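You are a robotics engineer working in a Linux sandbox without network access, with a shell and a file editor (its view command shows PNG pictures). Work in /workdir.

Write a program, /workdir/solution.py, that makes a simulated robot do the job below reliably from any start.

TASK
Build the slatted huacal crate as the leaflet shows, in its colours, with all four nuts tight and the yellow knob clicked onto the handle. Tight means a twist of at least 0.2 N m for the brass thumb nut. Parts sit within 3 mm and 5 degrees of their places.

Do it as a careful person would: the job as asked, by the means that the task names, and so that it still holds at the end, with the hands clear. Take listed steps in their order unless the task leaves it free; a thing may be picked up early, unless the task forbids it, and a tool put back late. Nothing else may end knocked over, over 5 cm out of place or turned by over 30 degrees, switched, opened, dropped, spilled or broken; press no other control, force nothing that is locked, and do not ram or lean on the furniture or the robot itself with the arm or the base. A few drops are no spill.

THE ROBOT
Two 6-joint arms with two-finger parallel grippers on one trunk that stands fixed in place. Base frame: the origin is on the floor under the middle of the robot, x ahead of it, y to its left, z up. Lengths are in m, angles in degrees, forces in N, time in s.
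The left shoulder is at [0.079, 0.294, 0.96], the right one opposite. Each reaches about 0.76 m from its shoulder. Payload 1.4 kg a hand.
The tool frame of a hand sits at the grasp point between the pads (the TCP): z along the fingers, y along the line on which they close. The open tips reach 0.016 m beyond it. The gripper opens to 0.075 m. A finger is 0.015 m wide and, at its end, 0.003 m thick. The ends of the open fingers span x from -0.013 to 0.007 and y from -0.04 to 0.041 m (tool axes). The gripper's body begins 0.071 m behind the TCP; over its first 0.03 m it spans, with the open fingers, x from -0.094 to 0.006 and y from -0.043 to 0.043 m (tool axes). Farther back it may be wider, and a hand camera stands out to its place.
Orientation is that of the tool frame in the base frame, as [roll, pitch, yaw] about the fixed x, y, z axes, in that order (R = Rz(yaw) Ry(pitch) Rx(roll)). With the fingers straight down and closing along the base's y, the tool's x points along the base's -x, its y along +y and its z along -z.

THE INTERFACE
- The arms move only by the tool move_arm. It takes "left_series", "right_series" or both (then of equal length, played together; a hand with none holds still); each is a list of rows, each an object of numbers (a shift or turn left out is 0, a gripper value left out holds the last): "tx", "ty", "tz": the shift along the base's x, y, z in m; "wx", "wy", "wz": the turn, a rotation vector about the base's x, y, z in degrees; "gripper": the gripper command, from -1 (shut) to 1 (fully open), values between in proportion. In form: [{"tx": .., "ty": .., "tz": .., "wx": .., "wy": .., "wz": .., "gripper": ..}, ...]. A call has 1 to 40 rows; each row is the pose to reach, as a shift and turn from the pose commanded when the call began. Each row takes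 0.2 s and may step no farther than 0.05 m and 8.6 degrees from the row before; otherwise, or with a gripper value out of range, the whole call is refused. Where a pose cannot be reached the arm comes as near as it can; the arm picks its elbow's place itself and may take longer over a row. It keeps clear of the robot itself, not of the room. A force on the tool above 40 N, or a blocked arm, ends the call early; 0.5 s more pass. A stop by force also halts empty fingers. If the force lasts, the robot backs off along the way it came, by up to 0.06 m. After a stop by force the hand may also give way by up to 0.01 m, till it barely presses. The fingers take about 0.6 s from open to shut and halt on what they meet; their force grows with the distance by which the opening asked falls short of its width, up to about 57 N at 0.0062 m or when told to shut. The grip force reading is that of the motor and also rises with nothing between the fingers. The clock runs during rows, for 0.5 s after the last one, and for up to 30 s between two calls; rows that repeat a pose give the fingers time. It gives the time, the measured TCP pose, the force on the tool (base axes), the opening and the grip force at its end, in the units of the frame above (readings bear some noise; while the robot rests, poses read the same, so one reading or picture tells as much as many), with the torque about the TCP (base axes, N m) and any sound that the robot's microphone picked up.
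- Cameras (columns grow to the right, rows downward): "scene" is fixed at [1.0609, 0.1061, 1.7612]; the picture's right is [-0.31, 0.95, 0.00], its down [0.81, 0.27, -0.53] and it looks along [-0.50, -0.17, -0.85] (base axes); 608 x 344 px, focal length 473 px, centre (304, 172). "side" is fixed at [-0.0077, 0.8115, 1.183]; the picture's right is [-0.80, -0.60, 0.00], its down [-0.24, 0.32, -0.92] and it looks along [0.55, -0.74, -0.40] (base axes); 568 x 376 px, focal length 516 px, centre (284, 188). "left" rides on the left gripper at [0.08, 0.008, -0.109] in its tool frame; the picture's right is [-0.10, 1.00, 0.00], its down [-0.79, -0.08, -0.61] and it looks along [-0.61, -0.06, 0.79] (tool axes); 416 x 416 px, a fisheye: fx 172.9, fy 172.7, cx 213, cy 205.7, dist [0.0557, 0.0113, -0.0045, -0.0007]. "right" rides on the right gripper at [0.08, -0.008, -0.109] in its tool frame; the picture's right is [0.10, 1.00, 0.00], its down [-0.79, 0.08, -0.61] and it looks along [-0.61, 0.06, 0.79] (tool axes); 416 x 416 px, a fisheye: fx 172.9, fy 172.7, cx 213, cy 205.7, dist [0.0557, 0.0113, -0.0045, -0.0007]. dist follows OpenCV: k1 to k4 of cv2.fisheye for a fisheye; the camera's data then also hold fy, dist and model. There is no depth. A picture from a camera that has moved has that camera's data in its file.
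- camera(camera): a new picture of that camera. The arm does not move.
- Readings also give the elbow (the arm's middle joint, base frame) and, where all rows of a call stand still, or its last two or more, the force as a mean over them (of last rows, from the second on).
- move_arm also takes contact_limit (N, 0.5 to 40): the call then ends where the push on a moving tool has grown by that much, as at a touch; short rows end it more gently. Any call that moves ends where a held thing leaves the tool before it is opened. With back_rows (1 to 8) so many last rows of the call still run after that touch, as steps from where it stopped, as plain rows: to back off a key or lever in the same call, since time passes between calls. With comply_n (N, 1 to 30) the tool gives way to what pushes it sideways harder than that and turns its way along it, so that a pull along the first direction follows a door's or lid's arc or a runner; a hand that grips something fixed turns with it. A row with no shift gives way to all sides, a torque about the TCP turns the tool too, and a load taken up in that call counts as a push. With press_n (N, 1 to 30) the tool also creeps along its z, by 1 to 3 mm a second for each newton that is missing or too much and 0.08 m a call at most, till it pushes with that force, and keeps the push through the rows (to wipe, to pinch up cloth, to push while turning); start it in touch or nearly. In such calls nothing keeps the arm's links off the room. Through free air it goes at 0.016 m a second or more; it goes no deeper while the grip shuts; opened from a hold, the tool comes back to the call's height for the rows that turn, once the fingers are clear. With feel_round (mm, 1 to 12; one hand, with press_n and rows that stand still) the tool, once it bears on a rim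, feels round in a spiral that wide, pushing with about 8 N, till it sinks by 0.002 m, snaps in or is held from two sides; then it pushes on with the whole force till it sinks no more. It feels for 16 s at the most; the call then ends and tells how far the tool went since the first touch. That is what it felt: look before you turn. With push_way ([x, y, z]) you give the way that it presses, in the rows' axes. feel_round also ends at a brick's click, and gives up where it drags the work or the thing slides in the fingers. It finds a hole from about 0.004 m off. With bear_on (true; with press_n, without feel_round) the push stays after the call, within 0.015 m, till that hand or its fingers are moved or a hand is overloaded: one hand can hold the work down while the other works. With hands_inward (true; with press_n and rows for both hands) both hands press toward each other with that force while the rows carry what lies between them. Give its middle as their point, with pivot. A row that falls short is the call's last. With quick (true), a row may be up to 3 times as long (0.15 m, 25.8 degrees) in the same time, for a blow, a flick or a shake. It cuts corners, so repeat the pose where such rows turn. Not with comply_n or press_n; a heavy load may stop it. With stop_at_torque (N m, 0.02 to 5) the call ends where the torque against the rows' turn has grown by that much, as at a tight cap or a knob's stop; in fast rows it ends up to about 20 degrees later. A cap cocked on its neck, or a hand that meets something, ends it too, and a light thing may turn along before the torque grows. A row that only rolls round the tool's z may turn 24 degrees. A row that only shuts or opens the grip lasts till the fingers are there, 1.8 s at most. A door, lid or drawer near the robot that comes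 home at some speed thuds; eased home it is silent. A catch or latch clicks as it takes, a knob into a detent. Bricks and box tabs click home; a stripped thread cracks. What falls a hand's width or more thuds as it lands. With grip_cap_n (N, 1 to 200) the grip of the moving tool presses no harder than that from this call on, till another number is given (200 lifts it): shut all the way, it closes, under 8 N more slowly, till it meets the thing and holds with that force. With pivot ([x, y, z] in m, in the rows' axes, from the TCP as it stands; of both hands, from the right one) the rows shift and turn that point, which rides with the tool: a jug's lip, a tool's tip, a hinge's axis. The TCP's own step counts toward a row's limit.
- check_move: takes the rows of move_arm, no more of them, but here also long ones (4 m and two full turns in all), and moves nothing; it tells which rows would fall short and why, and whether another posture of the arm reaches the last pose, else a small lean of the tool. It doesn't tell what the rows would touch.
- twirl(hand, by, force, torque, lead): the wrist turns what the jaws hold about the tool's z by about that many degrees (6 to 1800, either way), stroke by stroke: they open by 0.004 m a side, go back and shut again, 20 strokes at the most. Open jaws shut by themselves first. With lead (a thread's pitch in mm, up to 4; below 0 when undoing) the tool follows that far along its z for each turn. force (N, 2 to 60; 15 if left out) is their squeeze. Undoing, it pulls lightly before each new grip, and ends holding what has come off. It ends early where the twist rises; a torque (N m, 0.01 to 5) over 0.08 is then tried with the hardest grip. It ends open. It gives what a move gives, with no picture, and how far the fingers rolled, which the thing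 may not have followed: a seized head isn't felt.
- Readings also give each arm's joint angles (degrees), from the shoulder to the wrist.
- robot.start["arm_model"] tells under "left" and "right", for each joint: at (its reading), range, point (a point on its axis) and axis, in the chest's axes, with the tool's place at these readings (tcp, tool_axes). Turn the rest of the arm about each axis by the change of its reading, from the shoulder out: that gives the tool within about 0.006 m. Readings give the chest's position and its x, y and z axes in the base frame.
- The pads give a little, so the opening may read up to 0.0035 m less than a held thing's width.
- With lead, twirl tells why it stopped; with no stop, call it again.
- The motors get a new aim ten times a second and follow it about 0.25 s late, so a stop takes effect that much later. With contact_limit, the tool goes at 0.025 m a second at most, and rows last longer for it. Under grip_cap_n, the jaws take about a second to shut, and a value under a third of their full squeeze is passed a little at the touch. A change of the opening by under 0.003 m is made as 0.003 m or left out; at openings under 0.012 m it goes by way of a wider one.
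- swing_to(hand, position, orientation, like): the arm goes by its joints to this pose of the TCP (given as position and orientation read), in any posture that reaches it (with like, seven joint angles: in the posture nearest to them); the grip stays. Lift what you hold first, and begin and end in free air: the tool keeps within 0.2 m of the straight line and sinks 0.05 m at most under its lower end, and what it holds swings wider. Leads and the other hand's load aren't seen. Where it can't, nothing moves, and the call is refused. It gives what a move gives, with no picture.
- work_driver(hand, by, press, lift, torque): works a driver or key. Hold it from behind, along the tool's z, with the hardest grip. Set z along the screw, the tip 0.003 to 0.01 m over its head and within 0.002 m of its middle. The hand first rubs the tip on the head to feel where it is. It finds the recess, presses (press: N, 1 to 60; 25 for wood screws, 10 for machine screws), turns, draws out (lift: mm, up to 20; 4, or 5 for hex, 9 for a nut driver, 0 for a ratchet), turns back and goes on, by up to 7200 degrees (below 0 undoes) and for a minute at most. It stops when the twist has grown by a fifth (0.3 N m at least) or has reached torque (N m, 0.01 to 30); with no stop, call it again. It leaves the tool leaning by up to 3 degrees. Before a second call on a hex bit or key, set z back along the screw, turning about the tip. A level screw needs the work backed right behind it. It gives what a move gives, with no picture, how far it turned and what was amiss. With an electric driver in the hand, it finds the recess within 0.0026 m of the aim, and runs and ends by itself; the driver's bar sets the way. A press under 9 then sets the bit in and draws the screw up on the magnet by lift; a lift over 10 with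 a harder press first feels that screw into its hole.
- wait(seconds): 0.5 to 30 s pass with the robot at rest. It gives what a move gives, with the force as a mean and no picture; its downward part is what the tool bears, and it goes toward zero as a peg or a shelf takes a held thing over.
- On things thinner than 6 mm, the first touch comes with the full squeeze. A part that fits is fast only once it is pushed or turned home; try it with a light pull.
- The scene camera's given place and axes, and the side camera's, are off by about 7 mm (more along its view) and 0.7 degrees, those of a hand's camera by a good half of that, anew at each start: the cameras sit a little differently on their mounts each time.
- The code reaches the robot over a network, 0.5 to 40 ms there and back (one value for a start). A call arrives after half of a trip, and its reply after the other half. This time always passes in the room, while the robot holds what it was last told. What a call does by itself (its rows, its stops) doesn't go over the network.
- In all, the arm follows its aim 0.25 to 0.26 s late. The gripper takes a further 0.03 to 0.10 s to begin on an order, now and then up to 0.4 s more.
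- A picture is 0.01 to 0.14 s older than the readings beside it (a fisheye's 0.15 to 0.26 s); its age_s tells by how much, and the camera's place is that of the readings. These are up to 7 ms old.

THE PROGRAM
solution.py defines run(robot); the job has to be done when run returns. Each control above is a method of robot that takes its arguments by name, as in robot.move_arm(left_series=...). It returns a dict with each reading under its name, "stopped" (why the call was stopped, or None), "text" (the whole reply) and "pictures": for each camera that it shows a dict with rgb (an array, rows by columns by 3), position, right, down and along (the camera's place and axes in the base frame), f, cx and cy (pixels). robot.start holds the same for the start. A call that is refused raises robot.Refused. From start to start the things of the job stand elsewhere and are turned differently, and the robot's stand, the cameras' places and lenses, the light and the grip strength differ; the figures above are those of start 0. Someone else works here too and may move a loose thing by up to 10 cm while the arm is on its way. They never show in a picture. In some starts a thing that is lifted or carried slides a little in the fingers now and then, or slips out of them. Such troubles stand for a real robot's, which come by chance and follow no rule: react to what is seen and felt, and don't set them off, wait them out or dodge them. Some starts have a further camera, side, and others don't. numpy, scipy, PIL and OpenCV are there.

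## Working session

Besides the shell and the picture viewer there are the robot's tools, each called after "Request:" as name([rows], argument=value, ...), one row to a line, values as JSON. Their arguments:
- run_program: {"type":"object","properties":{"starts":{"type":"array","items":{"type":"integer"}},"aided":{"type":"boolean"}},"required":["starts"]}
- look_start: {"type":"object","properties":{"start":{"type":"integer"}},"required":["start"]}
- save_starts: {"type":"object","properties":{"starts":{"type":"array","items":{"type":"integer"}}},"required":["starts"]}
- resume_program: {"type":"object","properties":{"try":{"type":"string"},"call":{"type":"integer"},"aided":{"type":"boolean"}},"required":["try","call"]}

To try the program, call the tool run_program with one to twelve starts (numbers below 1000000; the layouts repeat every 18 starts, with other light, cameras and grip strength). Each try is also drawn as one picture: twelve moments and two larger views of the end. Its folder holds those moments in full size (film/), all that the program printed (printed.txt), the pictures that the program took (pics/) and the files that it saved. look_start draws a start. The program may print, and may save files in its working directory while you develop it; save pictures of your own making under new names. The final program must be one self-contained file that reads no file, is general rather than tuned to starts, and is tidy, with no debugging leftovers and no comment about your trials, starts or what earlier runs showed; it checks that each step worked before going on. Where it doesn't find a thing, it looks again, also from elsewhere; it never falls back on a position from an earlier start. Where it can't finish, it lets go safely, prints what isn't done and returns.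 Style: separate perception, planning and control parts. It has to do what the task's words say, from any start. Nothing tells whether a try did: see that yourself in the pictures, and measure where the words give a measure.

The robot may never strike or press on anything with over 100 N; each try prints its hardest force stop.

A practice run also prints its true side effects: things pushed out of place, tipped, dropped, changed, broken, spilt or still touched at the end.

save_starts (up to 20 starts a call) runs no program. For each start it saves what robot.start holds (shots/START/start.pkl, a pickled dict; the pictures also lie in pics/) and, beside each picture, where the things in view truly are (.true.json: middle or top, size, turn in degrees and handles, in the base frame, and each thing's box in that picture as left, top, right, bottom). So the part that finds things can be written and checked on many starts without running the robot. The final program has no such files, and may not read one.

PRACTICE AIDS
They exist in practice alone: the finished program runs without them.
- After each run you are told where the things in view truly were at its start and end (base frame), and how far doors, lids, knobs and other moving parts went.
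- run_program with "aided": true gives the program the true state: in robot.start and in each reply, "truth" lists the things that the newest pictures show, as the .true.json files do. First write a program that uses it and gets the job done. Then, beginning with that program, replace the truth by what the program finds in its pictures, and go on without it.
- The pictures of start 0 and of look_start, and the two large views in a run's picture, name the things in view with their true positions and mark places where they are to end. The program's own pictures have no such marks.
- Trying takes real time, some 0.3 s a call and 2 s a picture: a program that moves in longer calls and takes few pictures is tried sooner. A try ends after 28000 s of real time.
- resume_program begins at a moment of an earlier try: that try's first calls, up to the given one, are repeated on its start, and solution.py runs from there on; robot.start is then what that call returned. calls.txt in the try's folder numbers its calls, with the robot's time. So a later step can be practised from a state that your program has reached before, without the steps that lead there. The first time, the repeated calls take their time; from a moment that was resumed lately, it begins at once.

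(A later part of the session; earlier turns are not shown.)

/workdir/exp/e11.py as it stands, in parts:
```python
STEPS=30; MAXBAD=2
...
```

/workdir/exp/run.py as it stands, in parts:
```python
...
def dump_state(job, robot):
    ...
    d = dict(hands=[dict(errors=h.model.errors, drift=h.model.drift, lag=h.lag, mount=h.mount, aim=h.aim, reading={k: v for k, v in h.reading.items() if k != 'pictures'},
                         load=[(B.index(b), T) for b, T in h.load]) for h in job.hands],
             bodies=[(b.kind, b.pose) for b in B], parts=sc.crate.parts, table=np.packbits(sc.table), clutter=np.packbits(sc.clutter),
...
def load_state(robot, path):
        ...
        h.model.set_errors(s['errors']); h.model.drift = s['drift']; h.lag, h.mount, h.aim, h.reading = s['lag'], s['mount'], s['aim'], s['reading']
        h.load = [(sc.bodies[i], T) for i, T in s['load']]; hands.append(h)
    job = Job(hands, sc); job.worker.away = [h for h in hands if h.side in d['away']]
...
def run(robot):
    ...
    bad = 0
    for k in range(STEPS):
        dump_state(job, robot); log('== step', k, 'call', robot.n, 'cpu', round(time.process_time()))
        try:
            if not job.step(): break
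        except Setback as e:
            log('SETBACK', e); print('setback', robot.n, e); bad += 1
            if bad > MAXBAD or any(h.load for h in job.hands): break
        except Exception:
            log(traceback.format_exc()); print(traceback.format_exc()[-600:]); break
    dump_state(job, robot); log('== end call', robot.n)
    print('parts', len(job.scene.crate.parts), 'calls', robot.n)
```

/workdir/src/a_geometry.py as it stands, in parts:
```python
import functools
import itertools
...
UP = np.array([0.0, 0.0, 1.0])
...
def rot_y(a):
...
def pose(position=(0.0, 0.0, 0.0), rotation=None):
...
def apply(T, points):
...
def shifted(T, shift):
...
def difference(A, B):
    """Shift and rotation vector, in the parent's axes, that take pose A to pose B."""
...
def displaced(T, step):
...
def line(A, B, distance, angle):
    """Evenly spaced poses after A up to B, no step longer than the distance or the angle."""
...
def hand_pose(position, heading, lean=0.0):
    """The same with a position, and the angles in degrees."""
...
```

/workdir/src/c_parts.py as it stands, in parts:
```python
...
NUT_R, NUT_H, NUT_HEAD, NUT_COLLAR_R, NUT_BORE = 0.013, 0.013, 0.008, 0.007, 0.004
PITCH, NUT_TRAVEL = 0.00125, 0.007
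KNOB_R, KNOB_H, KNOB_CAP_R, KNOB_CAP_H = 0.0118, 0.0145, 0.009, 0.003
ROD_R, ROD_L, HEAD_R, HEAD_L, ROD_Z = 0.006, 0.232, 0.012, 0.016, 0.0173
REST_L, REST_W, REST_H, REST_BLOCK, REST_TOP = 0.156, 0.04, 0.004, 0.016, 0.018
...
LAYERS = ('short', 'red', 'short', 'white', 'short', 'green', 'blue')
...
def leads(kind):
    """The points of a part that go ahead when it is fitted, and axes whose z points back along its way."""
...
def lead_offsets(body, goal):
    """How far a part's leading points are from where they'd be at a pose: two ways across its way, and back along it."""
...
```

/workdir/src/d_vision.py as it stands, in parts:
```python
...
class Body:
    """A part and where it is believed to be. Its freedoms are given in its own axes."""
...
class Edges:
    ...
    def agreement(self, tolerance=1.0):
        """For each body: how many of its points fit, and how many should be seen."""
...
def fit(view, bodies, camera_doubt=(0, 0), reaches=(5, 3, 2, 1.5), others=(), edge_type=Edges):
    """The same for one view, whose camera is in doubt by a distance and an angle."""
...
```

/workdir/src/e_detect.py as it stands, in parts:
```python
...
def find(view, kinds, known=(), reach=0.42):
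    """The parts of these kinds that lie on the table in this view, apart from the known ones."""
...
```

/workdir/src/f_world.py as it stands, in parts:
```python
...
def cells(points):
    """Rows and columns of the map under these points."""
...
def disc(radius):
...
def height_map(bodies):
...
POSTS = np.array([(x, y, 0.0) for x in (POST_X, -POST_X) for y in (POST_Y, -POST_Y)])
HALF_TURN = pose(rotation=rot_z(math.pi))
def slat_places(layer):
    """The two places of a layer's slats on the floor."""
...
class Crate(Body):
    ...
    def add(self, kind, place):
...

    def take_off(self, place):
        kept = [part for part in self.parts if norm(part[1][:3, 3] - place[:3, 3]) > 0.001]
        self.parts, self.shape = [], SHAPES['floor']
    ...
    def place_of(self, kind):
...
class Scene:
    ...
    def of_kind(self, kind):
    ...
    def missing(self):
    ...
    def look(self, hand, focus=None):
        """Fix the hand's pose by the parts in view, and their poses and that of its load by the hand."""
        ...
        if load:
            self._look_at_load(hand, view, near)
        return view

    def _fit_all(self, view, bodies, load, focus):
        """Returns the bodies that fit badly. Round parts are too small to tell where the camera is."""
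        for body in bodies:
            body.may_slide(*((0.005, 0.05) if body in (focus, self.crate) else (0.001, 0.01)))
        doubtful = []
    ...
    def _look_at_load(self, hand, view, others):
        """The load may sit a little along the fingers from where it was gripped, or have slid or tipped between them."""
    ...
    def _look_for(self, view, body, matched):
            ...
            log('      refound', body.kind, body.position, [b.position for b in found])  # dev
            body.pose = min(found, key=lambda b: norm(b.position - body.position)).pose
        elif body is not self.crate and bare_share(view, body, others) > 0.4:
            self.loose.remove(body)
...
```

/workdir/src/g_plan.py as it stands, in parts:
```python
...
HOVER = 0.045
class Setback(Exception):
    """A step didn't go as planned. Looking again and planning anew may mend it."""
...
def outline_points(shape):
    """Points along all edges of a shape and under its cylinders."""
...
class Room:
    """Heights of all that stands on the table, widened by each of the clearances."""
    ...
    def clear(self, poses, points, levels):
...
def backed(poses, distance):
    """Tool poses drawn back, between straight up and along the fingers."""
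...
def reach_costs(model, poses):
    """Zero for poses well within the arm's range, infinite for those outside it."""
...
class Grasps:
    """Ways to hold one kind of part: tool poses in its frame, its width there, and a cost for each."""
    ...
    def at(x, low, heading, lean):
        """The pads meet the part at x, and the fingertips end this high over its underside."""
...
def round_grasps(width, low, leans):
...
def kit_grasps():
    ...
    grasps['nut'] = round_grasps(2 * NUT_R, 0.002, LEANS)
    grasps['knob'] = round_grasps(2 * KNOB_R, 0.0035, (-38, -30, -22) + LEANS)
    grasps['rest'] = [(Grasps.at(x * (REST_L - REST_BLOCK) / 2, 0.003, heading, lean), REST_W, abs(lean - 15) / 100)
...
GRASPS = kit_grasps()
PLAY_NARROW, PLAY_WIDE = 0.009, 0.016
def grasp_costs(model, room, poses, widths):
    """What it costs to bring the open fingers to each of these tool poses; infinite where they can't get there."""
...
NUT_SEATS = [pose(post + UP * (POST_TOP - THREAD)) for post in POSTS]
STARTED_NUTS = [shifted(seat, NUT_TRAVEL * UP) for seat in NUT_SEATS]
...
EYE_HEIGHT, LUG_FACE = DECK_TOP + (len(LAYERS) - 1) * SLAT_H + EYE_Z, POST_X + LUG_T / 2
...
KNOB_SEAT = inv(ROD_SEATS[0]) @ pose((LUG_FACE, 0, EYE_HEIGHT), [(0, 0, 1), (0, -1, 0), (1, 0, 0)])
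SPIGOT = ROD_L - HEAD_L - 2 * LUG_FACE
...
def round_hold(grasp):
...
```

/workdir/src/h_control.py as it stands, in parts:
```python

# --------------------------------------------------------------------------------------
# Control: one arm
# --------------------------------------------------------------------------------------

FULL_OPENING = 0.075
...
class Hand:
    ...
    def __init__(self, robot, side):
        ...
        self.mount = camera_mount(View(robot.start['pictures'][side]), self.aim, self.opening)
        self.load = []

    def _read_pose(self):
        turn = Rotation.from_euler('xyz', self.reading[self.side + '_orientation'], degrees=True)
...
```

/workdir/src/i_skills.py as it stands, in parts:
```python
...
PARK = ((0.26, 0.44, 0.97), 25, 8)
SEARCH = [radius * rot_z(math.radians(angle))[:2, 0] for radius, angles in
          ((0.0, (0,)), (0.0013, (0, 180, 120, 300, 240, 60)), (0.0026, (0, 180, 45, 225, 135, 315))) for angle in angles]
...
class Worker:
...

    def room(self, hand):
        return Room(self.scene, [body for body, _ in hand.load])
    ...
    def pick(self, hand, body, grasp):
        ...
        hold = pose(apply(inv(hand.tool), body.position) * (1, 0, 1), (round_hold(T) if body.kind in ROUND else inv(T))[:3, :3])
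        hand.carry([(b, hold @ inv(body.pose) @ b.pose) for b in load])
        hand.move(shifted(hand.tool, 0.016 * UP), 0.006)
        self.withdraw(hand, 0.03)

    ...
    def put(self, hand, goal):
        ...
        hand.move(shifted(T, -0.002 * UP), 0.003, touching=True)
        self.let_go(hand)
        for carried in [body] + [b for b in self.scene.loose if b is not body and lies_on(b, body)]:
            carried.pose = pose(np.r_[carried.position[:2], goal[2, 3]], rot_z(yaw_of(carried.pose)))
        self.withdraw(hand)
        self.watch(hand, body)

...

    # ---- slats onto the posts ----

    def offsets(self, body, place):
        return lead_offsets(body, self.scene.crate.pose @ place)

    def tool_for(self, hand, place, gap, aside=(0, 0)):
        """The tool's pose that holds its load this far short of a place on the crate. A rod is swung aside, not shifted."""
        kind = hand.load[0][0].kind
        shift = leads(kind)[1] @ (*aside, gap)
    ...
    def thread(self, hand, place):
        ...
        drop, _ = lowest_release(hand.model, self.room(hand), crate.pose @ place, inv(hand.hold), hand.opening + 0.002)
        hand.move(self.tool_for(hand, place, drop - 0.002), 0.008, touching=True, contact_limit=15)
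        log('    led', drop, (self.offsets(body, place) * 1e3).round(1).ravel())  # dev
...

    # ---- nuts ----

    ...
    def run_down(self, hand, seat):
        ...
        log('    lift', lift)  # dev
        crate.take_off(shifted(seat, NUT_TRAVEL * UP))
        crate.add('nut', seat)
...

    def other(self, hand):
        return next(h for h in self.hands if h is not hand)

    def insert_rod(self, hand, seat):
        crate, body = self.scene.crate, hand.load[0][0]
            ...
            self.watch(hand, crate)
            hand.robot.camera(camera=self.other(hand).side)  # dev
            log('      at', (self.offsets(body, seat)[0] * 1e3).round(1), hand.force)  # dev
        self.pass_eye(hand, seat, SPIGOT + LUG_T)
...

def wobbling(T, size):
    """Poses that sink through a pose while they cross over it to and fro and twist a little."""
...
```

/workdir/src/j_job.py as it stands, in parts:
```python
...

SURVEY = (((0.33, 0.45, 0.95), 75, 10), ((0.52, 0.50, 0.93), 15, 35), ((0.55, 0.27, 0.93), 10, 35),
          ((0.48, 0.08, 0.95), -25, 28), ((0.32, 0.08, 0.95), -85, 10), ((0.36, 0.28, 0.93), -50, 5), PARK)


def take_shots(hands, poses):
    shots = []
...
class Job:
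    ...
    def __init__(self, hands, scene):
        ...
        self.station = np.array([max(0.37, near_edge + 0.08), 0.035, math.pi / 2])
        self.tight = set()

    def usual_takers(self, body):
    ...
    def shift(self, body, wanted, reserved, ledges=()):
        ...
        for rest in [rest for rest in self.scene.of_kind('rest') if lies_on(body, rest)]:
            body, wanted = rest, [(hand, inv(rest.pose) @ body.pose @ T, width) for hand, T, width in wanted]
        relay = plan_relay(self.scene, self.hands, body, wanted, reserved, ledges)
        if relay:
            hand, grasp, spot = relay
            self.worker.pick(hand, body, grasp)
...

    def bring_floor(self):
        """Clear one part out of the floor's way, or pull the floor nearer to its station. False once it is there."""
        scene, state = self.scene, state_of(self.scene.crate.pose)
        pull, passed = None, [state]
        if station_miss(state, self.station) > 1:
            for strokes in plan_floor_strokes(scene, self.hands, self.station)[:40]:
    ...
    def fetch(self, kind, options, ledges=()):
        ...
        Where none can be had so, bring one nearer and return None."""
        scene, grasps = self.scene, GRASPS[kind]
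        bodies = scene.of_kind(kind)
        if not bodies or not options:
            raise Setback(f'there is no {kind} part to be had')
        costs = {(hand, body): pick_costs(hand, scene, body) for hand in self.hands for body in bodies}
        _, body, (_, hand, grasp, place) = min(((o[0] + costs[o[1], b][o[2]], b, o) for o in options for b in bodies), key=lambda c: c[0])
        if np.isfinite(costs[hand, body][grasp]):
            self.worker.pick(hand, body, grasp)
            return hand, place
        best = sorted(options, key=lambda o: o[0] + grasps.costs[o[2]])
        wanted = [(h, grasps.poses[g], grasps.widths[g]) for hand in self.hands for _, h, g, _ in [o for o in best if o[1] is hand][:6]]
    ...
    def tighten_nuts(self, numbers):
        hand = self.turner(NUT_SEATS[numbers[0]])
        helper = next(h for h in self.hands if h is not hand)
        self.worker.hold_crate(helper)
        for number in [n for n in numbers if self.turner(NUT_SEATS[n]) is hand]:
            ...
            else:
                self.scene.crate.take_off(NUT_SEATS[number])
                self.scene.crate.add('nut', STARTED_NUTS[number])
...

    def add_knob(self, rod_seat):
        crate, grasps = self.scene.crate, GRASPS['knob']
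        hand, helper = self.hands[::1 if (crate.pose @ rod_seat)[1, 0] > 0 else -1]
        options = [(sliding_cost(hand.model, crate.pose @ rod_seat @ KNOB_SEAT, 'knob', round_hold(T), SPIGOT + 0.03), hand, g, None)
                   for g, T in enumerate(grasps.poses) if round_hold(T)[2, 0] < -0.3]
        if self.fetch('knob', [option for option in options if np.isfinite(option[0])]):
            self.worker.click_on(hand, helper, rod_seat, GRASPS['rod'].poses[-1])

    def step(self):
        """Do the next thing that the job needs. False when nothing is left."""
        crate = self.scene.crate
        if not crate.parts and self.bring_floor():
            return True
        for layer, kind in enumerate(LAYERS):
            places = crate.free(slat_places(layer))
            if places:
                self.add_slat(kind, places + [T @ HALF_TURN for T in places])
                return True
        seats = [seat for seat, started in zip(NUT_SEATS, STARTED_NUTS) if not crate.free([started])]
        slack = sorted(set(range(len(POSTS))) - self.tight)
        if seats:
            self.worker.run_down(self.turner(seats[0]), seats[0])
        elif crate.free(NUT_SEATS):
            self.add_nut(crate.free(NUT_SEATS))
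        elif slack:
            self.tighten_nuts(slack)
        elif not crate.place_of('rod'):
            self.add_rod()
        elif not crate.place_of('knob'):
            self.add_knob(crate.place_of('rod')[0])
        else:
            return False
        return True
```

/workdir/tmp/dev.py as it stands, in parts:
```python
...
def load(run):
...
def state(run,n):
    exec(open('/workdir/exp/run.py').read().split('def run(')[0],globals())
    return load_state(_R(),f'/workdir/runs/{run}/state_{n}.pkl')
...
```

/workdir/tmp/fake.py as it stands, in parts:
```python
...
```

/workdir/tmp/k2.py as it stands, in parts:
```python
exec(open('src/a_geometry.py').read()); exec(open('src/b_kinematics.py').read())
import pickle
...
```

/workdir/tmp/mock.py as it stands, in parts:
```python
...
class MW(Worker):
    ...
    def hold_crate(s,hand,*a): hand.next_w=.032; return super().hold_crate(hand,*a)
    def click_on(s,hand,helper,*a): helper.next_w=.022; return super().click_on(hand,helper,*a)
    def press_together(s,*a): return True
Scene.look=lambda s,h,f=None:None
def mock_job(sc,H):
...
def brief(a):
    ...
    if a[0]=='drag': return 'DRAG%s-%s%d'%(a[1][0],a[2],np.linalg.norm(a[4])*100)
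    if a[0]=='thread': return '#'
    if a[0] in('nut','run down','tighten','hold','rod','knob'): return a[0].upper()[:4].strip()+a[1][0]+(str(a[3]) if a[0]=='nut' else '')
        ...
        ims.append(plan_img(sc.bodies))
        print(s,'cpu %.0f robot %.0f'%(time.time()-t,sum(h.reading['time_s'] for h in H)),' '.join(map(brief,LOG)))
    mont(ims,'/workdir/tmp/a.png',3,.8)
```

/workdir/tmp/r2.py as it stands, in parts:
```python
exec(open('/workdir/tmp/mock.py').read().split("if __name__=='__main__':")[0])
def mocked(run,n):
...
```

View /workdir/runs/022_start9/film.png

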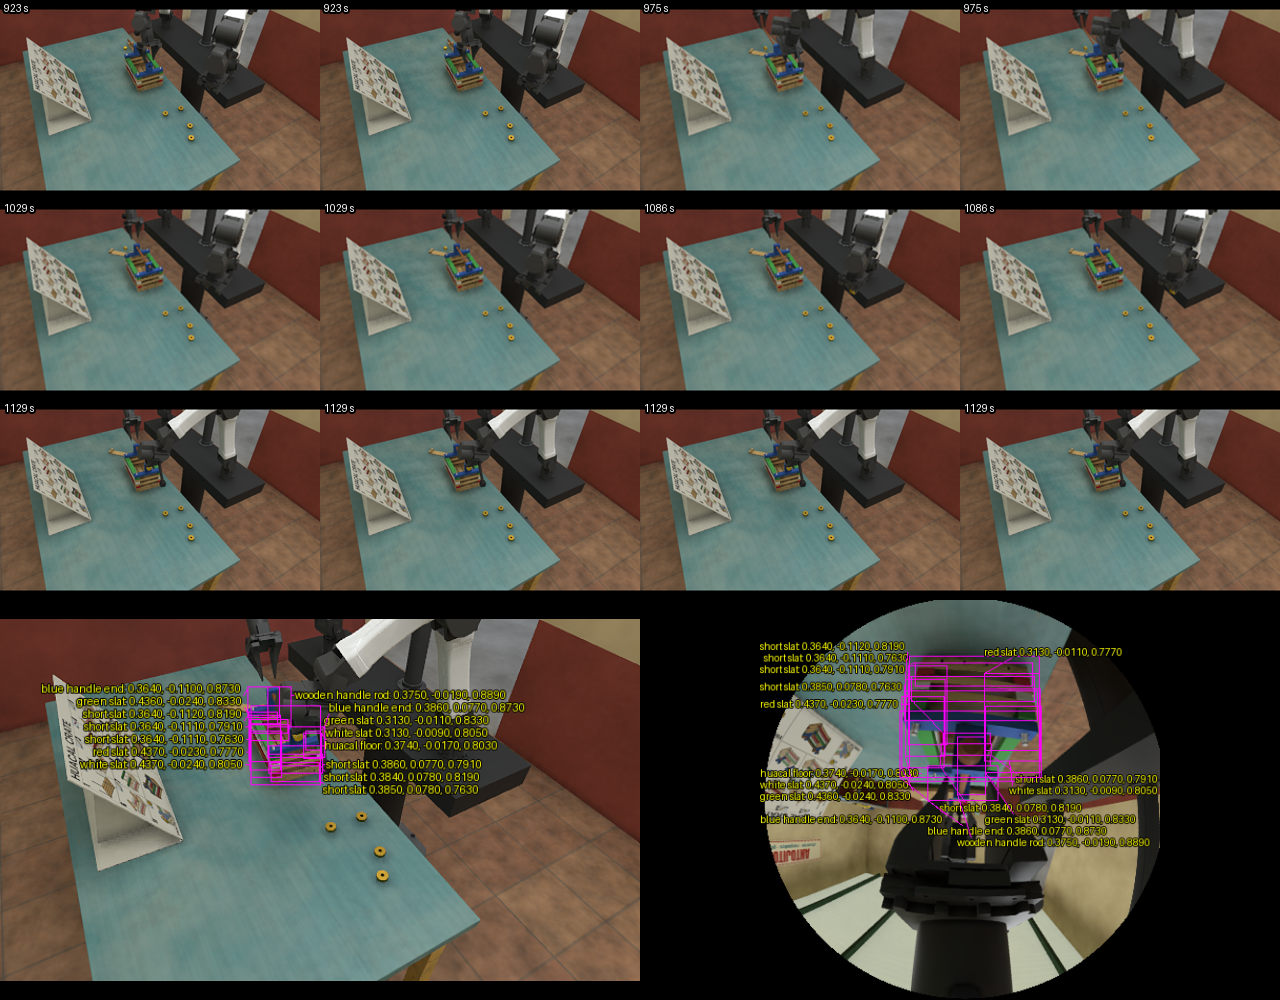

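```bash
cd /workdir
grep -h "led" runs/011_start9/dev.txt runs/011_start0/dev.txt | awk '{printf "%s ", $2}' | cut -c1-400; echo; grep -h -A1 "led" runs/011_start9/dev.txt | head -12; cat > tmp/s1.py <<'EOF'
exec(open('/workdir/tmp/dev.py').read())
import re
for run in ('011_start9','011_start0'):
    L=load(run); ns=sorted(int(re.findall(r'\d+',f)[-1]) for f in glob.glob(f'/workdir/runs/{run}/state_*.pkl')); prev=0
    for n in ns:
        J=state(run,n); crate=J.scene.crate
        if len(crate.parts)>prev:
            prev=len(crate.parts); e=[e for e in L if e[0]==n][0]
            if e[1]!='camera': continue
            h=J.hands[e[2]['camera']=='right']; v=view_at(L,n,h); kind,place=crate.parts[-1]; crate.take_off(place); out=[]
            for lift,tilt in ((0,0),(.008,0),(.016,0),(.006,.06),(.006,-.06)):
                b=Body(kind,crate.pose@place@pose(lift*UP,rot_y(tilt))); b.doubt=np.array([.0007,.0007,.003,0,.02,.005])
                m,k=fit(v,[b],reaches=(3,2,1.5,1.5),others=[crate]).agreement(); out.append('%d/%d %s'%(m[0],k[0],(lead_offsets(b,crate.pose@place)[:,2]*1e3).round().astype(int)))
            print(n,kind,' | '.join(out))
EOF
python3 tmp/s1.py
```

```text
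0.012 0.009000000000000001 0.006 0.003 0.0 0.0 0.0 0.0 0.0 0.0 0.0 0.0 0.0 0.0 0.012 0.012 0.006 0.0 0.0 0.0 0.0 0.0 0.0 0.0 0.0 0.0 0.0 0.0 

    led 0.012 [ 0.5  0.  11.2  0.5  0.5 11.2]
    look 200 [-0.5 -0.2  0.8] 0.19 *flo337/415 rod30/83
--
    led 0.009000000000000001 [-0.2  0.7 13.  -0.2  0.4 13.5]
    look 246 [0.1 0.3 0.6] 0.35 *flo358/429
--
    led 0.006 [1.3 0.6 6.6 0.5 0.7 6.3]
    look 277 [-0.2  0.1  0.2] 0.17 *flo365/439
--
    led 0.003 [ 0.1  0.   7.8  1.1 -0.1  6.8]
    look 318 [-0.9 -1.9  0.6] 0.28 *flo403/516
--
200 short 56/67 [0 1] | 57/67 [2 1] | 29/72 [16 16] | 46/69 [2 9] | 61/69 [4 1]
246 short 54/58 [0 0] | 55/60 [2 1] | 24/60 [12 12] | 42/61 [2 8] | 54/60 [4 1]
277 red 74/114 [1 1] | 74/114 [3 1] | 56/113 [10 12] | 63/107 [0 9] | 79/117 [9 1]
318 red 107/113 [0 0] | 107/114 [0 2] | 90/112 [8 5] | 106/118 [0 6] | 86/109 [ 9 -1]
361 short 71/79 [1 0] | 71/80 [1 1] | 42/82 [13 13] | 58/79 [0 6] | 60/81 [8 1]
398 short 63/75 [1 0] | 63/76 [1 1] | 47/73 [8 5] | 63/76 [1 3] | 53/77 [8 1]
437 white 116/117 [ 0 -2] | 102/112 [ 3 -1] | 99/112 [7 2] | 109/122 [0 3] | 99/112 [ 8 -3]
481 white 116/122 [ 0 -1] | 114/122 [1 0] | 114/122 [1 1] | 113/122 [0 2] | 113/122 [ 2 -2]
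518 short 59/84 [0 1] | 50/85 [3 3] | 49/88 [8 5] | 58/83 [0 4] | 48/85 [7 1]
567 short 72/83 [0 0] | 71/86 [0 0] | 10/89 [16 16] | 55/83 [0 4] | 60/85 [6 0]
603 green 78/122 [0 1] | 78/122 [0 3] | 56/119 [9 8] | 79/119 [-1  7] | 66/120 [6 1]
643 green 105/121 [-1  0] | 104/121 [0 0] | 72/122 [5 7] | 87/121 [-2  7] | 100/121 [2 0]
678 blue 112/176 [0 0] | 27/181 [8 8] | 16/185 [21 20] | 108/176 [0 1] | 112/176 [1 0]
729 blue 124/177 [0 0] | 39/180 [10 10] | 19/190 [15 15] | 87/178 [-1  2] | 120/177 [0 0]
174 short 53/66 [0 0] | 54/67 [2 1] | 28/72 [16 16] | 44/69 [ 3 10] | 54/67 [4 1]
202 short 55/61 [1 0] | 54/61 [2 1] | 41/62 [ 9 12] | 44/64 [3 9] | 53/62 [5 1]
251 red 71/108 [0 0] | 70/114 [1 3] | 49/110 [13 12] | 72/119 [0 9] | 57/109 [ 8 -1]
283 red 93/116 [1 0] | 92/117 [1 3] | 78/116 [9 8] | 101/119 [0 7] | 84/111 [ 5 -2]
315 short 70/80 [1 2] | 70/80 [2 3] | 34/82 [15 16] | 70/81 [2 5] | 58/80 [9 3]
361 short 71/81 [1 1] | 72/81 [2 2] | 34/81 [14 13] | 60/80 [1 5] | 59/81 [8 2]
397 white 110/117 [0 3] | 103/116 [2 4] | 96/115 [7 6] | 110/121 [1 6] | 95/111 [8 1]
467 white 113/121 [2 3] | 112/118 [2 4] | 98/114 [7 5] | 111/121 [2 5] | 96/110 [9 1]
535 short 68/86 [1 0] | 67/86 [1 1] | 30/87 [10 10] | 54/86 [0 7] | 57/87 [7 1]
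582 short 72/86 [ 0 -1] | 61/87 [0 0] | 20/89 [15 15] | 56/85 [0 6] | 59/87 [ 4 -1]
620 green 72/112 [1 0] | 71/112 [1 2] | 57/111 [13 13] | 89/121 [ 0 14] | 65/113 [7 0]
661 green 95/121 [1 1] | 91/121 [1 3] | 82/122 [7 5] | 96/121 [1 6] | 81/111 [8 0]
690 blue 73/102 [1 0] | 68/102 [2 5] | 54/103 [ 8 11] | 67/103 [3 9] | 63/106 [4 1]
728 blue 95/116 [0 0] | 96/116 [0 1] | 42/120 [13 13] | 75/117 [-4  5] | 93/116 [4 0]
```

```bash
cd /workdir && python3 - <<'EOF'
p='src/i_skills.py'; s=open(p).read()

# ---- knob
a=s.index("    def click_on("); b=s.index("def wobbling(")
s=s[:a]+'''    def click_on(self, hand, rod_seat):
        """Push the held knob on the rod's tip while the other hand pushes against it at the rod's head."""
        crate, body, seat, helper = self.scene.crate, hand.load[0][0], rod_seat @ KNOB_SEAT, self.other(hand)
        log('knob', hand.side, 't', hand.reading['time_s'])  # dev
        self.travel(hand, self.tool_for(hand, seat, SPIGOT + 0.025))
        self.close_in(helper, crate, rod_seat @ GRASPS['rod'].poses[-1], 2 * HEAD_R + PLAY_WIDE, beside=hand)
        helper.grip(0)
        log('    head', helper.opening)  # dev
        if abs(helper.opening - 2 * HEAD_R) > 0.005:
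            raise Setback("the rod's head is not where it should be")
        along = (crate.pose @ rod_seat)[:3, 0]
        helper.move(shifted(helper.tool, 0.005 * along), 0.003, touching=True)
        self.watch(hand, crate)
        self.pass_eye(hand, seat, SPIGOT, 0.003)
        if not press_together(hand, helper, along):
            raise Setback('the knob did not click')
        self.fitted(body, seat)
        for step in (self.let_go, self.withdraw):
            step(hand)
            step(helper)

    def move_crate(self, hand, grasp, goal):
        """Slide the finished crate over the table by its handle."""
        crate = self.scene.crate
        log('crate', hand.side, state_of(goal))  # dev
        self.close_in(hand, crate, grasp, 2 * ROD_R + PLAY_WIDE)
        hand.grip(0)
        if abs(hand.opening - 2 * ROD_R) > 0.005:
            raise Setback('the grasp on the handle failed')
        hand.must_follow([shifted(T, 0.003 * UP) for T in line(hand.tool, goal @ grasp, 0.012, 0.05)], touching=True)
        hand.move(shifted(hand.tool, -0.002 * UP), touching=True)
        crate.pose = pose_of(state_of(hand.tool @ inv(grasp)))
        self.let_go(hand, PLAY_WIDE)
        self.withdraw(hand)
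        self.scene.look(hand, crate)

    # ---- after a setback ----

    def back_off(self, hand):
        """Get a hand and its load out of whatever they were at."""
        if hand.load and hand.opening < 0.006:
            log('  lost', hand.load[0][0].kind)  # dev
            self.scene.loose = [b for b in self.scene.loose if b not in dict(hand.load)]
            hand.carry([])
        if hand.load:
            body, room = hand.load[0][0], self.room(hand)
            ways = [shifted(hand.tool, d * body.pose[:3, :3] @ leads(body.kind)[1][:, 2]) for d in np.arange(0.01, 0.26, 0.01)]
            free = [T for T in ways if room.clear(T @ hand.hold, outline_points(body.shape), 1)]
            if free:
                hand.move(free[0], 0.006, touching=True)
        elif hand in self.away:
            if hand.reading[hand.side + '_grip_force'] > 5:
                self.let_go(hand)
            self.withdraw(hand)

    def look_round(self, wanted):
        """Look over the table from one place after another till a part of this kind turns up."""
        for spec, hand in itertools.product(SURVEY + SECOND_SURVEY, self.hands):
            if wanted in self.scene.missing() and not hand.load:
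                with contextlib.suppress(Setback):
                    self.go(hand, mirrored(hand, *spec))
                    self.scene.look(hand)


def press_together(hand, helper, along):
    """Push the hands toward each other, harder and harder, while both stay where they are; True at a snap."""
    pair, ways = (hand, helper), (-along, along)
    starts, aims = [h.tool for h in pair], [h.aim for h in pair]
    pushes, snapped = [np.zeros(6), np.zeros(6)], False
    for _ in range(12):
        errors = [difference(h.tool, T) for h, T in zip(pair, starts)]
        closed = (errors[0] - errors[1])[:3] @ along
        errors[0][:3] -= closed * along
        for push, error, way in zip(pushes, errors, ways):
            push += 0.8 * error + np.r_[0.007 * way, 0, 0, 0]
        reading = move_together(pair, [displaced(T, push) for T, push in zip(aims, pushes)])
        log('    press %.1f' % (closed * 1e3), hand.force, helper.force, reading['stopped'], reading.get('heard'))  # dev
        snapped = heard(reading, 'snap') or heard(reading, 'click')
        if snapped or not ran_through(reading) or norm(hand.force) > 35:
            break
    move_together(pair, aims)
    log('    eased %.1f' % (1e3 * (difference(hand.tool, starts[0]) - difference(helper.tool, starts[1]))[:3] @ along), hand.force, helper.force)  # dev
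    return snapped


'''+s[b:]

s=s.replace('''    def other(self, hand):
        return next(h for h in self.hands if h is not hand)

''','')
s=s.replace('''    def room(self, hand):''','''    def other(self, hand):
        return next(h for h in self.hands if h is not hand)

    def room(self, hand):''')
s=s.replace('''    # ---- slats onto the posts ----
''','''    # ---- slats onto the posts ----

    def fitted(self, body, place):
        self.scene.loose.remove(body)
        self.scene.crate.add(body.kind, place)
        for hand in self.hands:
            hand.carry([])
''')
old=s[s.index("        hand.move(self.tool_for(hand, place, drop - 0.002), 0.008"):s.index("    # ---- nuts ----")]
new='''        hand.follow([*line(hand.tool, self.tool_for(hand, place, drop - 0.002), 0.008, 1)], touching=True, contact_limit=15)
        log('    led', drop, (self.offsets(body, place) * 1e3).round(1).ravel())  # dev
        if self.offsets(body, place)[:, 2].max() > drop + 0.007:
            hand.must_follow([*wobbling(self.tool_for(hand, place, drop), 0.003), self.tool_for(hand, place, drop - 0.003)], touching=True)
            log('    again', drop, (self.offsets(body, place) * 1e3).round(1).ravel())  # dev
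        if self.offsets(body, place)[:, 2].max() > drop + 0.007:
            raise Setback('a slat sticks on the posts')
        self.fitted(body, place)
        self.let_go(hand)
        hand.move(shifted(hand.tool, (top + 0.012 - drop) * UP), 0.02)
        self.scene.look(hand, crate)

'''
s=s.replace(old,new)
s=s.replace('''        self.let_go(hand)
        hand.move(shifted(hand.tool, 0.018 * UP), 0.01)
        self.scene.loose.remove(body)
        self.scene.crate.add('nut', shifted(seat, NUT_TRAVEL * UP))
''','''        self.fitted(body, shifted(seat, NUT_TRAVEL * UP))
        self.let_go(hand)
        hand.move(shifted(hand.tool, 0.018 * UP), 0.01)
''')
s=s.replace('''            self.let_go(hand)
            raise Setback('a nut is not where it should be')
''','''            if hand.opening < 2 * NUT_COLLAR_R:
                crate.take_off(seat, 0.01)
            raise Setback('a nut is not where it should be')
''')
s=s.replace("crate.take_off(shifted(seat, NUT_TRAVEL * UP))","crate.take_off(seat, 0.01)")
s=s.replace('''        self.let_go(hand)
        self.scene.loose.remove(body)
        crate.add('rod', seat)
''','''        if self.offsets(body, seat)[0, 2] > 0.004:
            raise Setback('the rod sticks in the eyes')
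        self.fitted(body, seat)
        self.let_go(hand)
''')
s=s.replace("            hand.robot.camera(camera=self.other(hand).side)  # dev\n","")
s=s.replace('''        hand.carry([(b, hold @ inv(body.pose) @ b.pose) for b in load])
''','''        hand.carry([(b, hold @ inv(body.pose) @ b.pose) for b in load])
        hand.grasp = grasp
''')
# survey poses move here
s=s.replace('''SEARCH = [''','''SURVEY = (((0.33, 0.45, 0.95), 75, 10), ((0.52, 0.50, 0.93), 15, 35), ((0.55, 0.27, 0.93), 10, 35),
          ((0.48, 0.08, 0.95), -25, 28), ((0.32, 0.08, 0.95), -85, 10), ((0.36, 0.28, 0.93), -50, 5), PARK)
SECOND_SURVEY = (((0.44, 0.40, 0.88), 40, 15), ((0.46, 0.22, 0.95), -10, 15), ((0.30, 0.30, 0.90), 0, 0), ((0.42, 0.56, 0.90), 60, 25))
SEARCH = [''')
open(p,'w').write(s)

p='src/a_geometry.py'; s=open(p).read(); s=s.replace("import functools","import contextlib\nimport functools"); open(p,'w').write(s)
p='src/h_control.py'; s=open(p).read(); s=s.replace("        self.load = []\n\n    def _read_pose","        self.load, self.grasp = [], None\n\n    def _read_pose"); open(p,'w').write(s)

p='src/f_world.py'; s=open(p).read()
s=s.replace('''    def take_off(self, place):
        kept = [part for part in self.parts if norm(part[1][:3, 3] - place[:3, 3]) > 0.001]''','''    def take_off(self, place, within):
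        kept = [part for part in self.parts if norm(part[1][:3, 3] - place[:3, 3]) > within]''')
s=s.replace('''            self._look_at_load(hand, view, near)
        return view
''','''            self._look_at_load(hand, view, near)
        for body in find(view, self.missing(), self.bodies, 0.33):
            if body.kind in self.missing():
                log('      found', body.kind, body.position)  # dev
                self.loose.append(body)
        return view
''')
s=s.replace('''            body.pose = min(found, key=lambda b: norm(b.position - body.position)).pose
''','''            T = min(found, key=lambda b: norm(b.position - body.position)).pose
            body.pose = T if body.kind == 'rod' or T[:3, 0] @ body.pose[:3, 0] > 0 else T @ HALF_TURN
''')
open(p,'w').write(s)

p='src/g_plan.py'; s=open(p).read()
s=s.replace("grasps['knob'] = round_grasps(2 * KNOB_R, 0.0035,","grasps['knob'] = round_grasps(2 * KNOB_R, 0.0045,")
s=s.replace('''

# --------------------------------------------------------------------------------------
# Planning: dragging things''','''

def plan_crate_move(scene, hands, reserved):
    """A hand, its grasp on the handle and a pose, along the handle, at which the crate is out of the reserved area."""
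    crate, options = scene.crate, []
    taken = cv2.dilate((height_map(scene.loose) > 0).astype(np.uint8), disc(0.01)) > 0
    taken |= scene.clutter | ~scene.table
    for way in (1, -1):
        for shift in np.arange(0.02, 0.4, 0.01):
            goal = crate.pose @ pose((way * shift, 0, 0))
            under = cells(apply(goal, DECK_OUTLINE))
            if taken[under].any():
                break
            if not reserved[under].any():
                for hand, heading, lean in itertools.product(hands, (0, 180), (0, 10, 18)):
                    grasp = Grasps.at(0, EYE_HEIGHT - 0.009, heading, lean)
                    poses = np.array([crate.pose @ grasp, goal @ grasp])
                    options.append((5 * shift + reach_costs(hand.model, np.r_[poses, backed(poses, HOVER)]).max(), hand, grasp, goal))
                break
    cost, *move = min(options, key=lambda option: option[0], default=[np.inf])
    if not np.isfinite(cost):
        raise Setback('the crate cannot be moved aside')
    return move


# --------------------------------------------------------------------------------------
# Planning: dragging things''')
open(p,'w').write(s)

p='src/j_job.py'; s=open(p).read()
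a=s.index("SURVEY = "); b=s.index("def take_shots"); s=s[:a]+s[b:]
s=s.replace('''        self.tight = set()
''','''        self.tight, self.rest_home, self.setbacks = set(), None, 0
''')
s=s.replace('''            body, wanted = rest, [(hand, inv(rest.pose) @ body.pose @ T, width) for hand, T, width in wanted]
''','''            body, wanted = rest, [(hand, inv(rest.pose) @ body.pose @ T, width) for hand, T, width in wanted]
        if body.kind == 'rest' and self.rest_home is None:
            self.rest_home = body.pose.copy()
''')
s=s.replace('''        scene, grasps = self.scene, GRASPS[kind]
        bodies = scene.of_kind(kind)
''','''        scene, grasps = self.scene, GRASPS[kind]
        for hand in [hand for hand in self.hands if hand.load]:
            fitting = [o for o in options if hand.load[0][0].kind == kind and o[1] is hand and o[2] == hand.grasp]
            if fitting and self.setbacks % 3:
                return hand, min(fitting, key=lambda o: o[0])[3]
            return self.put_down(hand)
        if not scene.of_kind(kind):
            self.worker.look_round(kind)
        bodies = scene.of_kind(kind)
''')
s=s.replace('''    def bring_floor(self):''','''    def put_down(self, hand):
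        """Put what a hand holds on the nearest free spot."""
        load = [body for body, _ in hand.load]
        reserved = area_of([state_of(self.scene.crate.pose), self.station], DECK_OUTLINE, 0.02)
        spots = free_spots(self.scene, load[0], load, reserved)
        poses = spots @ inv(hand.hold)
        costs = reach_costs(hand.model, poses) + 5 * norm(poses[:, :3, 3] - hand.tool[:3, 3], axis=1)
        best = np.argsort(costs)[:300]
        costs = costs[best] + grasp_costs(hand.model, Room(self.scene, load), poses[best], np.full(len(best), hand.opening + 0.002))
        if not np.isfinite(costs).any():
            raise Setback('there is no room to put a part down')
        self.worker.put(hand, spots[best[costs.argmin()]])

    def bring_floor(self):''')
s=s.replace('''        pull, passed = None, [state]
''','''        pull, passed = None, [state]
''')
a=s.index("    def add_knob"); s=s[:a]+'''    def add_knob(self, rod_seat):
        crate, grasps = self.scene.crate, GRASPS['knob']
        hand = next(hand for hand in self.hands if (crate.pose @ rod_seat)[1, 0] * hand.model.sign > 0)
        options = [(sliding_cost(hand.model, crate.pose @ rod_seat @ KNOB_SEAT, 'knob', round_hold(T), SPIGOT + 0.03), hand, g, rod_seat)
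                   for g, T in enumerate(grasps.poses) if round_hold(T)[2, 0] < -0.3]
        taken = self.fetch('knob', [option for option in options if np.isfinite(option[0])])
        if taken:
            self.worker.click_on(*taken)

    def rest_is_home(self):
        return self.rest_home is None or any(norm(difference(rest.pose, self.rest_home) * np.repeat([1, 0.1], 3)) < 0.025
                                             for rest in self.scene.of_kind('rest'))

    def return_rest(self):
        """The rod's rest goes back to where it stood; the crate makes room for it first."""
        scene, grasps, home = self.scene, GRASPS['rest'], self.rest_home
        place, outline = [state_of(home)], rim(REST_L / 2, REST_W / 2)
        if area_of(place, outline, 0.035)[cells(apply(scene.crate.pose, DECK_OUTLINE))].any():
            return self.worker.move_crate(*plan_crate_move(scene, self.hands, area_of(place, outline, 0.055)))
        room = Room(scene, scene.of_kind('rest'))
        options = [(cost, hand, g, home) for hand in self.hands
                   for g, cost in enumerate(grasp_costs(hand.model, room, home @ grasps.poses, grasps.widths)) if np.isfinite(cost)]
        taken = self.fetch('rest', options)
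        if taken:
            self.worker.put(*taken)

    def tasks(self):
        """What is left to do, in the leaflet's order: a name and an action that brings it a step further."""
        crate = self.scene.crate
        for layer, kind in enumerate(LAYERS):
            places = crate.free(slat_places(layer))
            if places:
                yield f'layer {layer + 1} of the slats', functools.partial(self.add_slat, kind, places + [T @ HALF_TURN for T in places])
        for seat, started in zip(NUT_SEATS, STARTED_NUTS):
            if not crate.free([started]):
                yield 'running a nut down', functools.partial(self.worker.run_down, self.turner(seat), seat)
        if crate.free(NUT_SEATS):
            yield 'setting the nuts on', functools.partial(self.add_nut, crate.free(NUT_SEATS))
        if len(self.tight) < len(POSTS):
            yield 'tightening the nuts', functools.partial(self.tighten_nuts, sorted(set(range(len(POSTS))) - self.tight))
        if not crate.place_of('rod'):
            yield 'the handle rod', self.add_rod
        if not crate.place_of('knob'):
            yield 'the knob', lambda: self.add_knob(crate.place_of('rod')[0])
        if not self.rest_is_home():
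            yield "putting the rod's rest back", self.return_rest

    def step(self):
        """Do the next thing that the job needs. False when nothing is left."""
        if not (self.scene.crate.parts or any(hand.load for hand in self.hands)) and self.bring_floor():
            return True
        for _, action in self.tasks():
            action()
            return True
        return False

    def recover(self, refusal):
        for hand in sorted(self.hands, key=lambda hand: not hand.load):
            with contextlib.suppress(Setback, refusal):
                self.worker.back_off(hand)

    def finish(self, refusal):
        """Put down what is still held, and take the hands clear."""
        for hand in self.hands:
            with contextlib.suppress(Setback, refusal):
                if hand.load:
                    self.put_down(hand)
            with contextlib.suppress(Setback, refusal):
                self.worker.park(hand)
'''
s=s.replace("""        helper = next(h for h in self.hands if h is not hand)
""","""        helper = self.worker.other(hand)
""").replace("self.scene.crate.take_off(NUT_SEATS[number])","self.scene.crate.take_off(NUT_SEATS[number], 0.01)")
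open(p,'w').write(s)

p='exp/run.py'; s=open(p).read()
s=s.replace("load=[(B.index(b), T) for b, T in h.load])","grasp=h.grasp, load=[(B.index(b), T) for b, T in h.load])")
s=s.replace("for i, T in s['load']]; hands","for i, T in s['load']]; h.grasp = s.get('grasp'); hands")
s=s[:s.index("    bad = 0")]+'''    for k in range(STEPS):
        dump_state(job, robot); log('== step', k, 'call', robot.n, 'cpu', round(time.process_time()), 't', max(h.reading['time_s'] for h in job.hands))
        try:
            if not job.step(): break
        except (Setback, robot.Refused) as e:
            log('SETBACK', robot.n, e); print('setback', robot.n, str(e)[:70]); job.setbacks += 1
            if job.setbacks > MAXBAD: break
            job.recover(robot.Refused)
        except Exception:
            log(traceback.format_exc()); print(traceback.format_exc()[-300:]); break
    dump_state(job, robot); log('== end call', robot.n)
    job.finish(robot.Refused)
    print('left:', [name for name, _ in job.tasks()][:1], 'cpu', round(time.process_time()))
    closing_shots(job, robot)
def closing_shots(job, robot):
    robot.camera(camera='scene')
    crate = job.scene.crate
    if crate.place_of('knob'):
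        h = job.hands[0]; p = (crate.pose @ crate.place_of('knob')[0])[:3, 3]
        try:
            job.worker.travel(h, hand_pose(p + (0.03, 0, 0.04), 0, 15), 0.075); job.scene.look(h, crate); log('closing', robot.n); job.worker.park(h)
        except Setback as e: log(e)
'''
open(p,'w').write(s)
p='tmp/mock.py'; s=open(p).read()
s=s.replace("def click_on(s,hand,helper,*a): helper.next_w=.022; return super().click_on(hand,helper,*a)","def click_on(s,hand,*a): s.other(hand).next_w=.022; return super().click_on(hand,*a)\n    def move_crate(s,hand,*a): hand.next_w=.011; return super().move_crate(hand,*a)")
s=s.replace("    def press_together(s,*a): return True\n","press_together=lambda *a:True\n")
s=s.replace("    if a[0]=='thread'","    if a[0]=='crate': return 'CRATE%s%.2f'%(a[1][0],a[2][1])\n    if a[0]=='thread'")
s=s.replace("' '.join(map(brief,LOG)))\n    mont","re.sub(r'[lr]:(short|red|white|green|blue)\\S+ #','#',' '.join(map(brief,LOG))).replace('# ','#').replace('l:nut(0,18) NUTl','N'))\n    mont").replace("LOG=[]","LOG=[]; import re")
open(p,'w').write(s)
EOF
(python3 tmp/mock.py 0 1 2 3 4 5 6 7 8 > tmp/m1.txt 2>&1 &) ; python3 tmp/mock.py 9 10 11 12 13 14 15 16 17 > tmp/m2.txt 2>&1; sleep 20; cat tmp/m1.txt tmp/m2.txt
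```

```text
0 cpu 16 robot 1186 r:rest(70,18) >0.40,-0.60 l:nut(0,0) >0.40,0.30 l:red(-47,45) >0.38,0.46 PULLr16 PULLr16 PULLr4 ##############N53 RUNl N53 RUNr N52 RUNl l:nut(0,39) NUTl36 RUNr HOLDr TIGHl TIGHl HOLDl TIGHr TIGHr r:rod(-110,32) RODr HOLDl l:knob(0,32) >0.40,0.30 l:knob(0,30) KNOBl CRATEl0.18 r:rest(-70,18) >0.41,-0.07
1 cpu 14 robot 1156 r:rest(70,45) >0.46,-0.40 l:nut(0,0) >0.36,0.38 l:red(-5,25) >0.58,0.16 PULLr9 ##############N53 RUNl N53 RUNl l:nut(0,39) NUTl46 RUNr l:nut(0,45) >0.40,0.30 l:nut(0,25) NUTl32 RUNr HOLDr TIGHl TIGHl HOLDl TIGHr TIGHr r:rod(-110,32) RODr HOLDl l:knob(0,22) KNOBl CRATEl0.20 r:rest(-70,18) >0.31,-0.04
Traceback (most recent call last):
  File "/workdir/tmp/mock.py", line 46, in <module>
    sc,H=scene_of(s); J=mock_job(sc,H); LOG.clear(); t=time.time(); ims.append(plan_img(sc.bodies)); shown=False
         ~~~~~~~~^^^
  File "/workdir/tmp/mock.py", line 31, in scene_of
    d=pickle.load(open('/workdir/tmp/scenes.pkl','rb'))[s]; H=[MH('left'),MH('right')]
      ~~~~~~~~~~~~~~~~~~~~~~~~~~~~~~~~~~~~~~~~~~~~~~~~~^^^
KeyError: 2
9 cpu 15 robot 1156 r:rest(-70,10) >0.32,-0.44 l:nut(0,0) >0.40,0.30 PULLr9 PULLl16 ##############N53 RUNl N53 RUNr N52 RUNl l:nut(0,25) NUTl30 RUNr HOLDr TIGHl TIGHl HOLDl TIGHr TIGHr r:rod(-110,32) RODr HOLDl r:knob(0,0) >0.36,-0.14 l:knob(0,30) KNOBl CRATEr-0.15 r:rest(70,25) >0.36,0.10
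Traceback (most recent call last):
  File "/workdir/tmp/mock.py", line 46, in <module>
    sc,H=scene_of(s); J=mock_job(sc,H); LOG.clear(); t=time.time(); ims.append(plan_img(sc.bodies)); shown=False
         ~~~~~~~~^^^
  File "/workdir/tmp/mock.py", line 31, in scene_of
    d=pickle.load(open('/workdir/tmp/scenes.pkl','rb'))[s]; H=[MH('left'),MH('right')]
      ~~~~~~~~~~~~~~~~~~~~~~~~~~~~~~~~~~~~~~~~~~~~~~~~~^^^
KeyError: 10
```

```bash
cd /workdir && python3 - <<'EOF'
p='src/j_job.py'; s=open(p).read()
s=s.replace("if fitting and self.setbacks % 3:","if fitting and (self.setbacks % 3 or kind == 'rod'):")
open(p,'w').write(s)
EOF
(python3 tmp/mock.py 4 6 8 > tmp/m1.txt 2>&1 &) ; /usr/bin/time -f "%M KB" python3 tmp/mock.py 11 14 15 > tmp/m2.txt 2>&1; sleep 10; cat tmp/m1.txt tmp/m2.txt; cat tmp/t5.py | head -30
```

```text
bash: line 164: /usr/bin/time: No such file or directory
exec(open('/workdir/tmp/dev.py').read()); exec(open('/workdir/tmp/fake.py').read()); exec(open('/workdir/tmp/lay.py').read().split("if __name__")[0].split('\n',1)[1])
import collections; ims=[]; OUT={}
for s in map(int,sys.argv[1:]):
    H,shots,L=shots_of(f'008_start{s}'); t=time.time()
    R=[rough_slats(sh.view) for sh in shots]; C=Calibration(H,[sh for sh,r in zip(shots,R) if r]); C.by_edges([r for r in R if r],(7,6,4,3,2,1.5)); t1=time.time(); e1=C.errors.copy()
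    C=Calibration(H,shots)
    for sh,T in zip(shots,C.cameras(C.errors)): sh.view.pose=T; sh.found=find(sh.view,KIT)
    t2=time.time()
    for g in (0,.02,.01): C.by_pairs(g)
    e2=C.errors.copy(); t3=time.time(); B=merge_findings(shots)
    C.by_edges([[b.may_slide(.01,.05) for b in B if np.linalg.norm(b.position-sh.view.pose[:3,3])<.5] for sh in shots],(6,4,3,2,1.5))
    print('   dq',np.degrees(C.errors.reshape(2,12)[:,6:]).ravel().round(1),'e1',np.degrees((e1-C.errors).reshape(2,12)[:,6:]).ravel().round(1),'e2 max',np.abs(np.degrees((e2-C.errors).reshape(2,12)[:,6:])).max().round(1))
    lv=[]
    for sh in shots:
        P0=sh.view.pose.copy(); fit(sh.view,[b.may_slide(0,0) for b in B],(.003,.01)); lv.append(own_step(P0,sh.view.pose))
    lv=np.array(lv)
    table,other=table_maps([sh.view for sh in shots],B)
    Tb=truth_bodies(s); pr=[(min((x for x in Tb if x.kind==b.kind),key=lambda x:np.linalg.norm(x.position-b.position)).position,b.position) for b in B if any(x.kind==b.kind for x in Tb)]
    P,Q=np.array(pr).transpose(1,0,2)[...,:2]; M=cv2.estimateAffinePartial2D(Q*1000,P*1000)[0]; res=np.linalg.norm(Q*1000@M[:,:2].T+M[:,2]-P*1000,axis=1)
    C=collections.Counter(b.kind for b in B)
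    print(s,'t %.1f %.1f %.1f %.1f'%(t1-t,t2-t1,t3-t2,time.time()-t3),'missing',{k:KIT[k]-C[k] for k in KIT if C[k]!=KIT[k]},'abs %.1f res max %.1f scale %.4f'%(np.linalg.norm(P-Q,axis=1).mean()*1e3,res.max(),np.hypot(*M[0,:2])),'level mm %.1f deg %.2f'%(np.abs(lv[:,:3]).max()*1e3,np.degrees(np.abs(lv[:,3:]).max())),
      'seen',{k:min(sum(any(same_part(b,f,.015) for f in sh.found) for sh in shots) for b in B if b.kind==k) for k in C if k not in('red','green','white')},'false',[f.kind for sh in shots for f in sh.found if not any(same_part(b,f,.015) for b in B)])
    im=np.zeros(MAP_SIZE+(3,),np.uint8); im[table]=(120,130,100); im[other]=(0,0,200); h=height_map(B); im[h>0]=np.clip(150+h[h>0]*1500,0,255)[:,None]
    ims.append(im[::-1,::-1].copy()); OUT[s]=dict(bodies=[(b.kind,b.pose) for b in B],table=table,other=other,errors=[h.model.errors for h in H])
mont(ims,'/workdir/tmp/a.png',2,.8); pickle.dump(OUT,open('/workdir/tmp/scenes.pkl','wb'))
```

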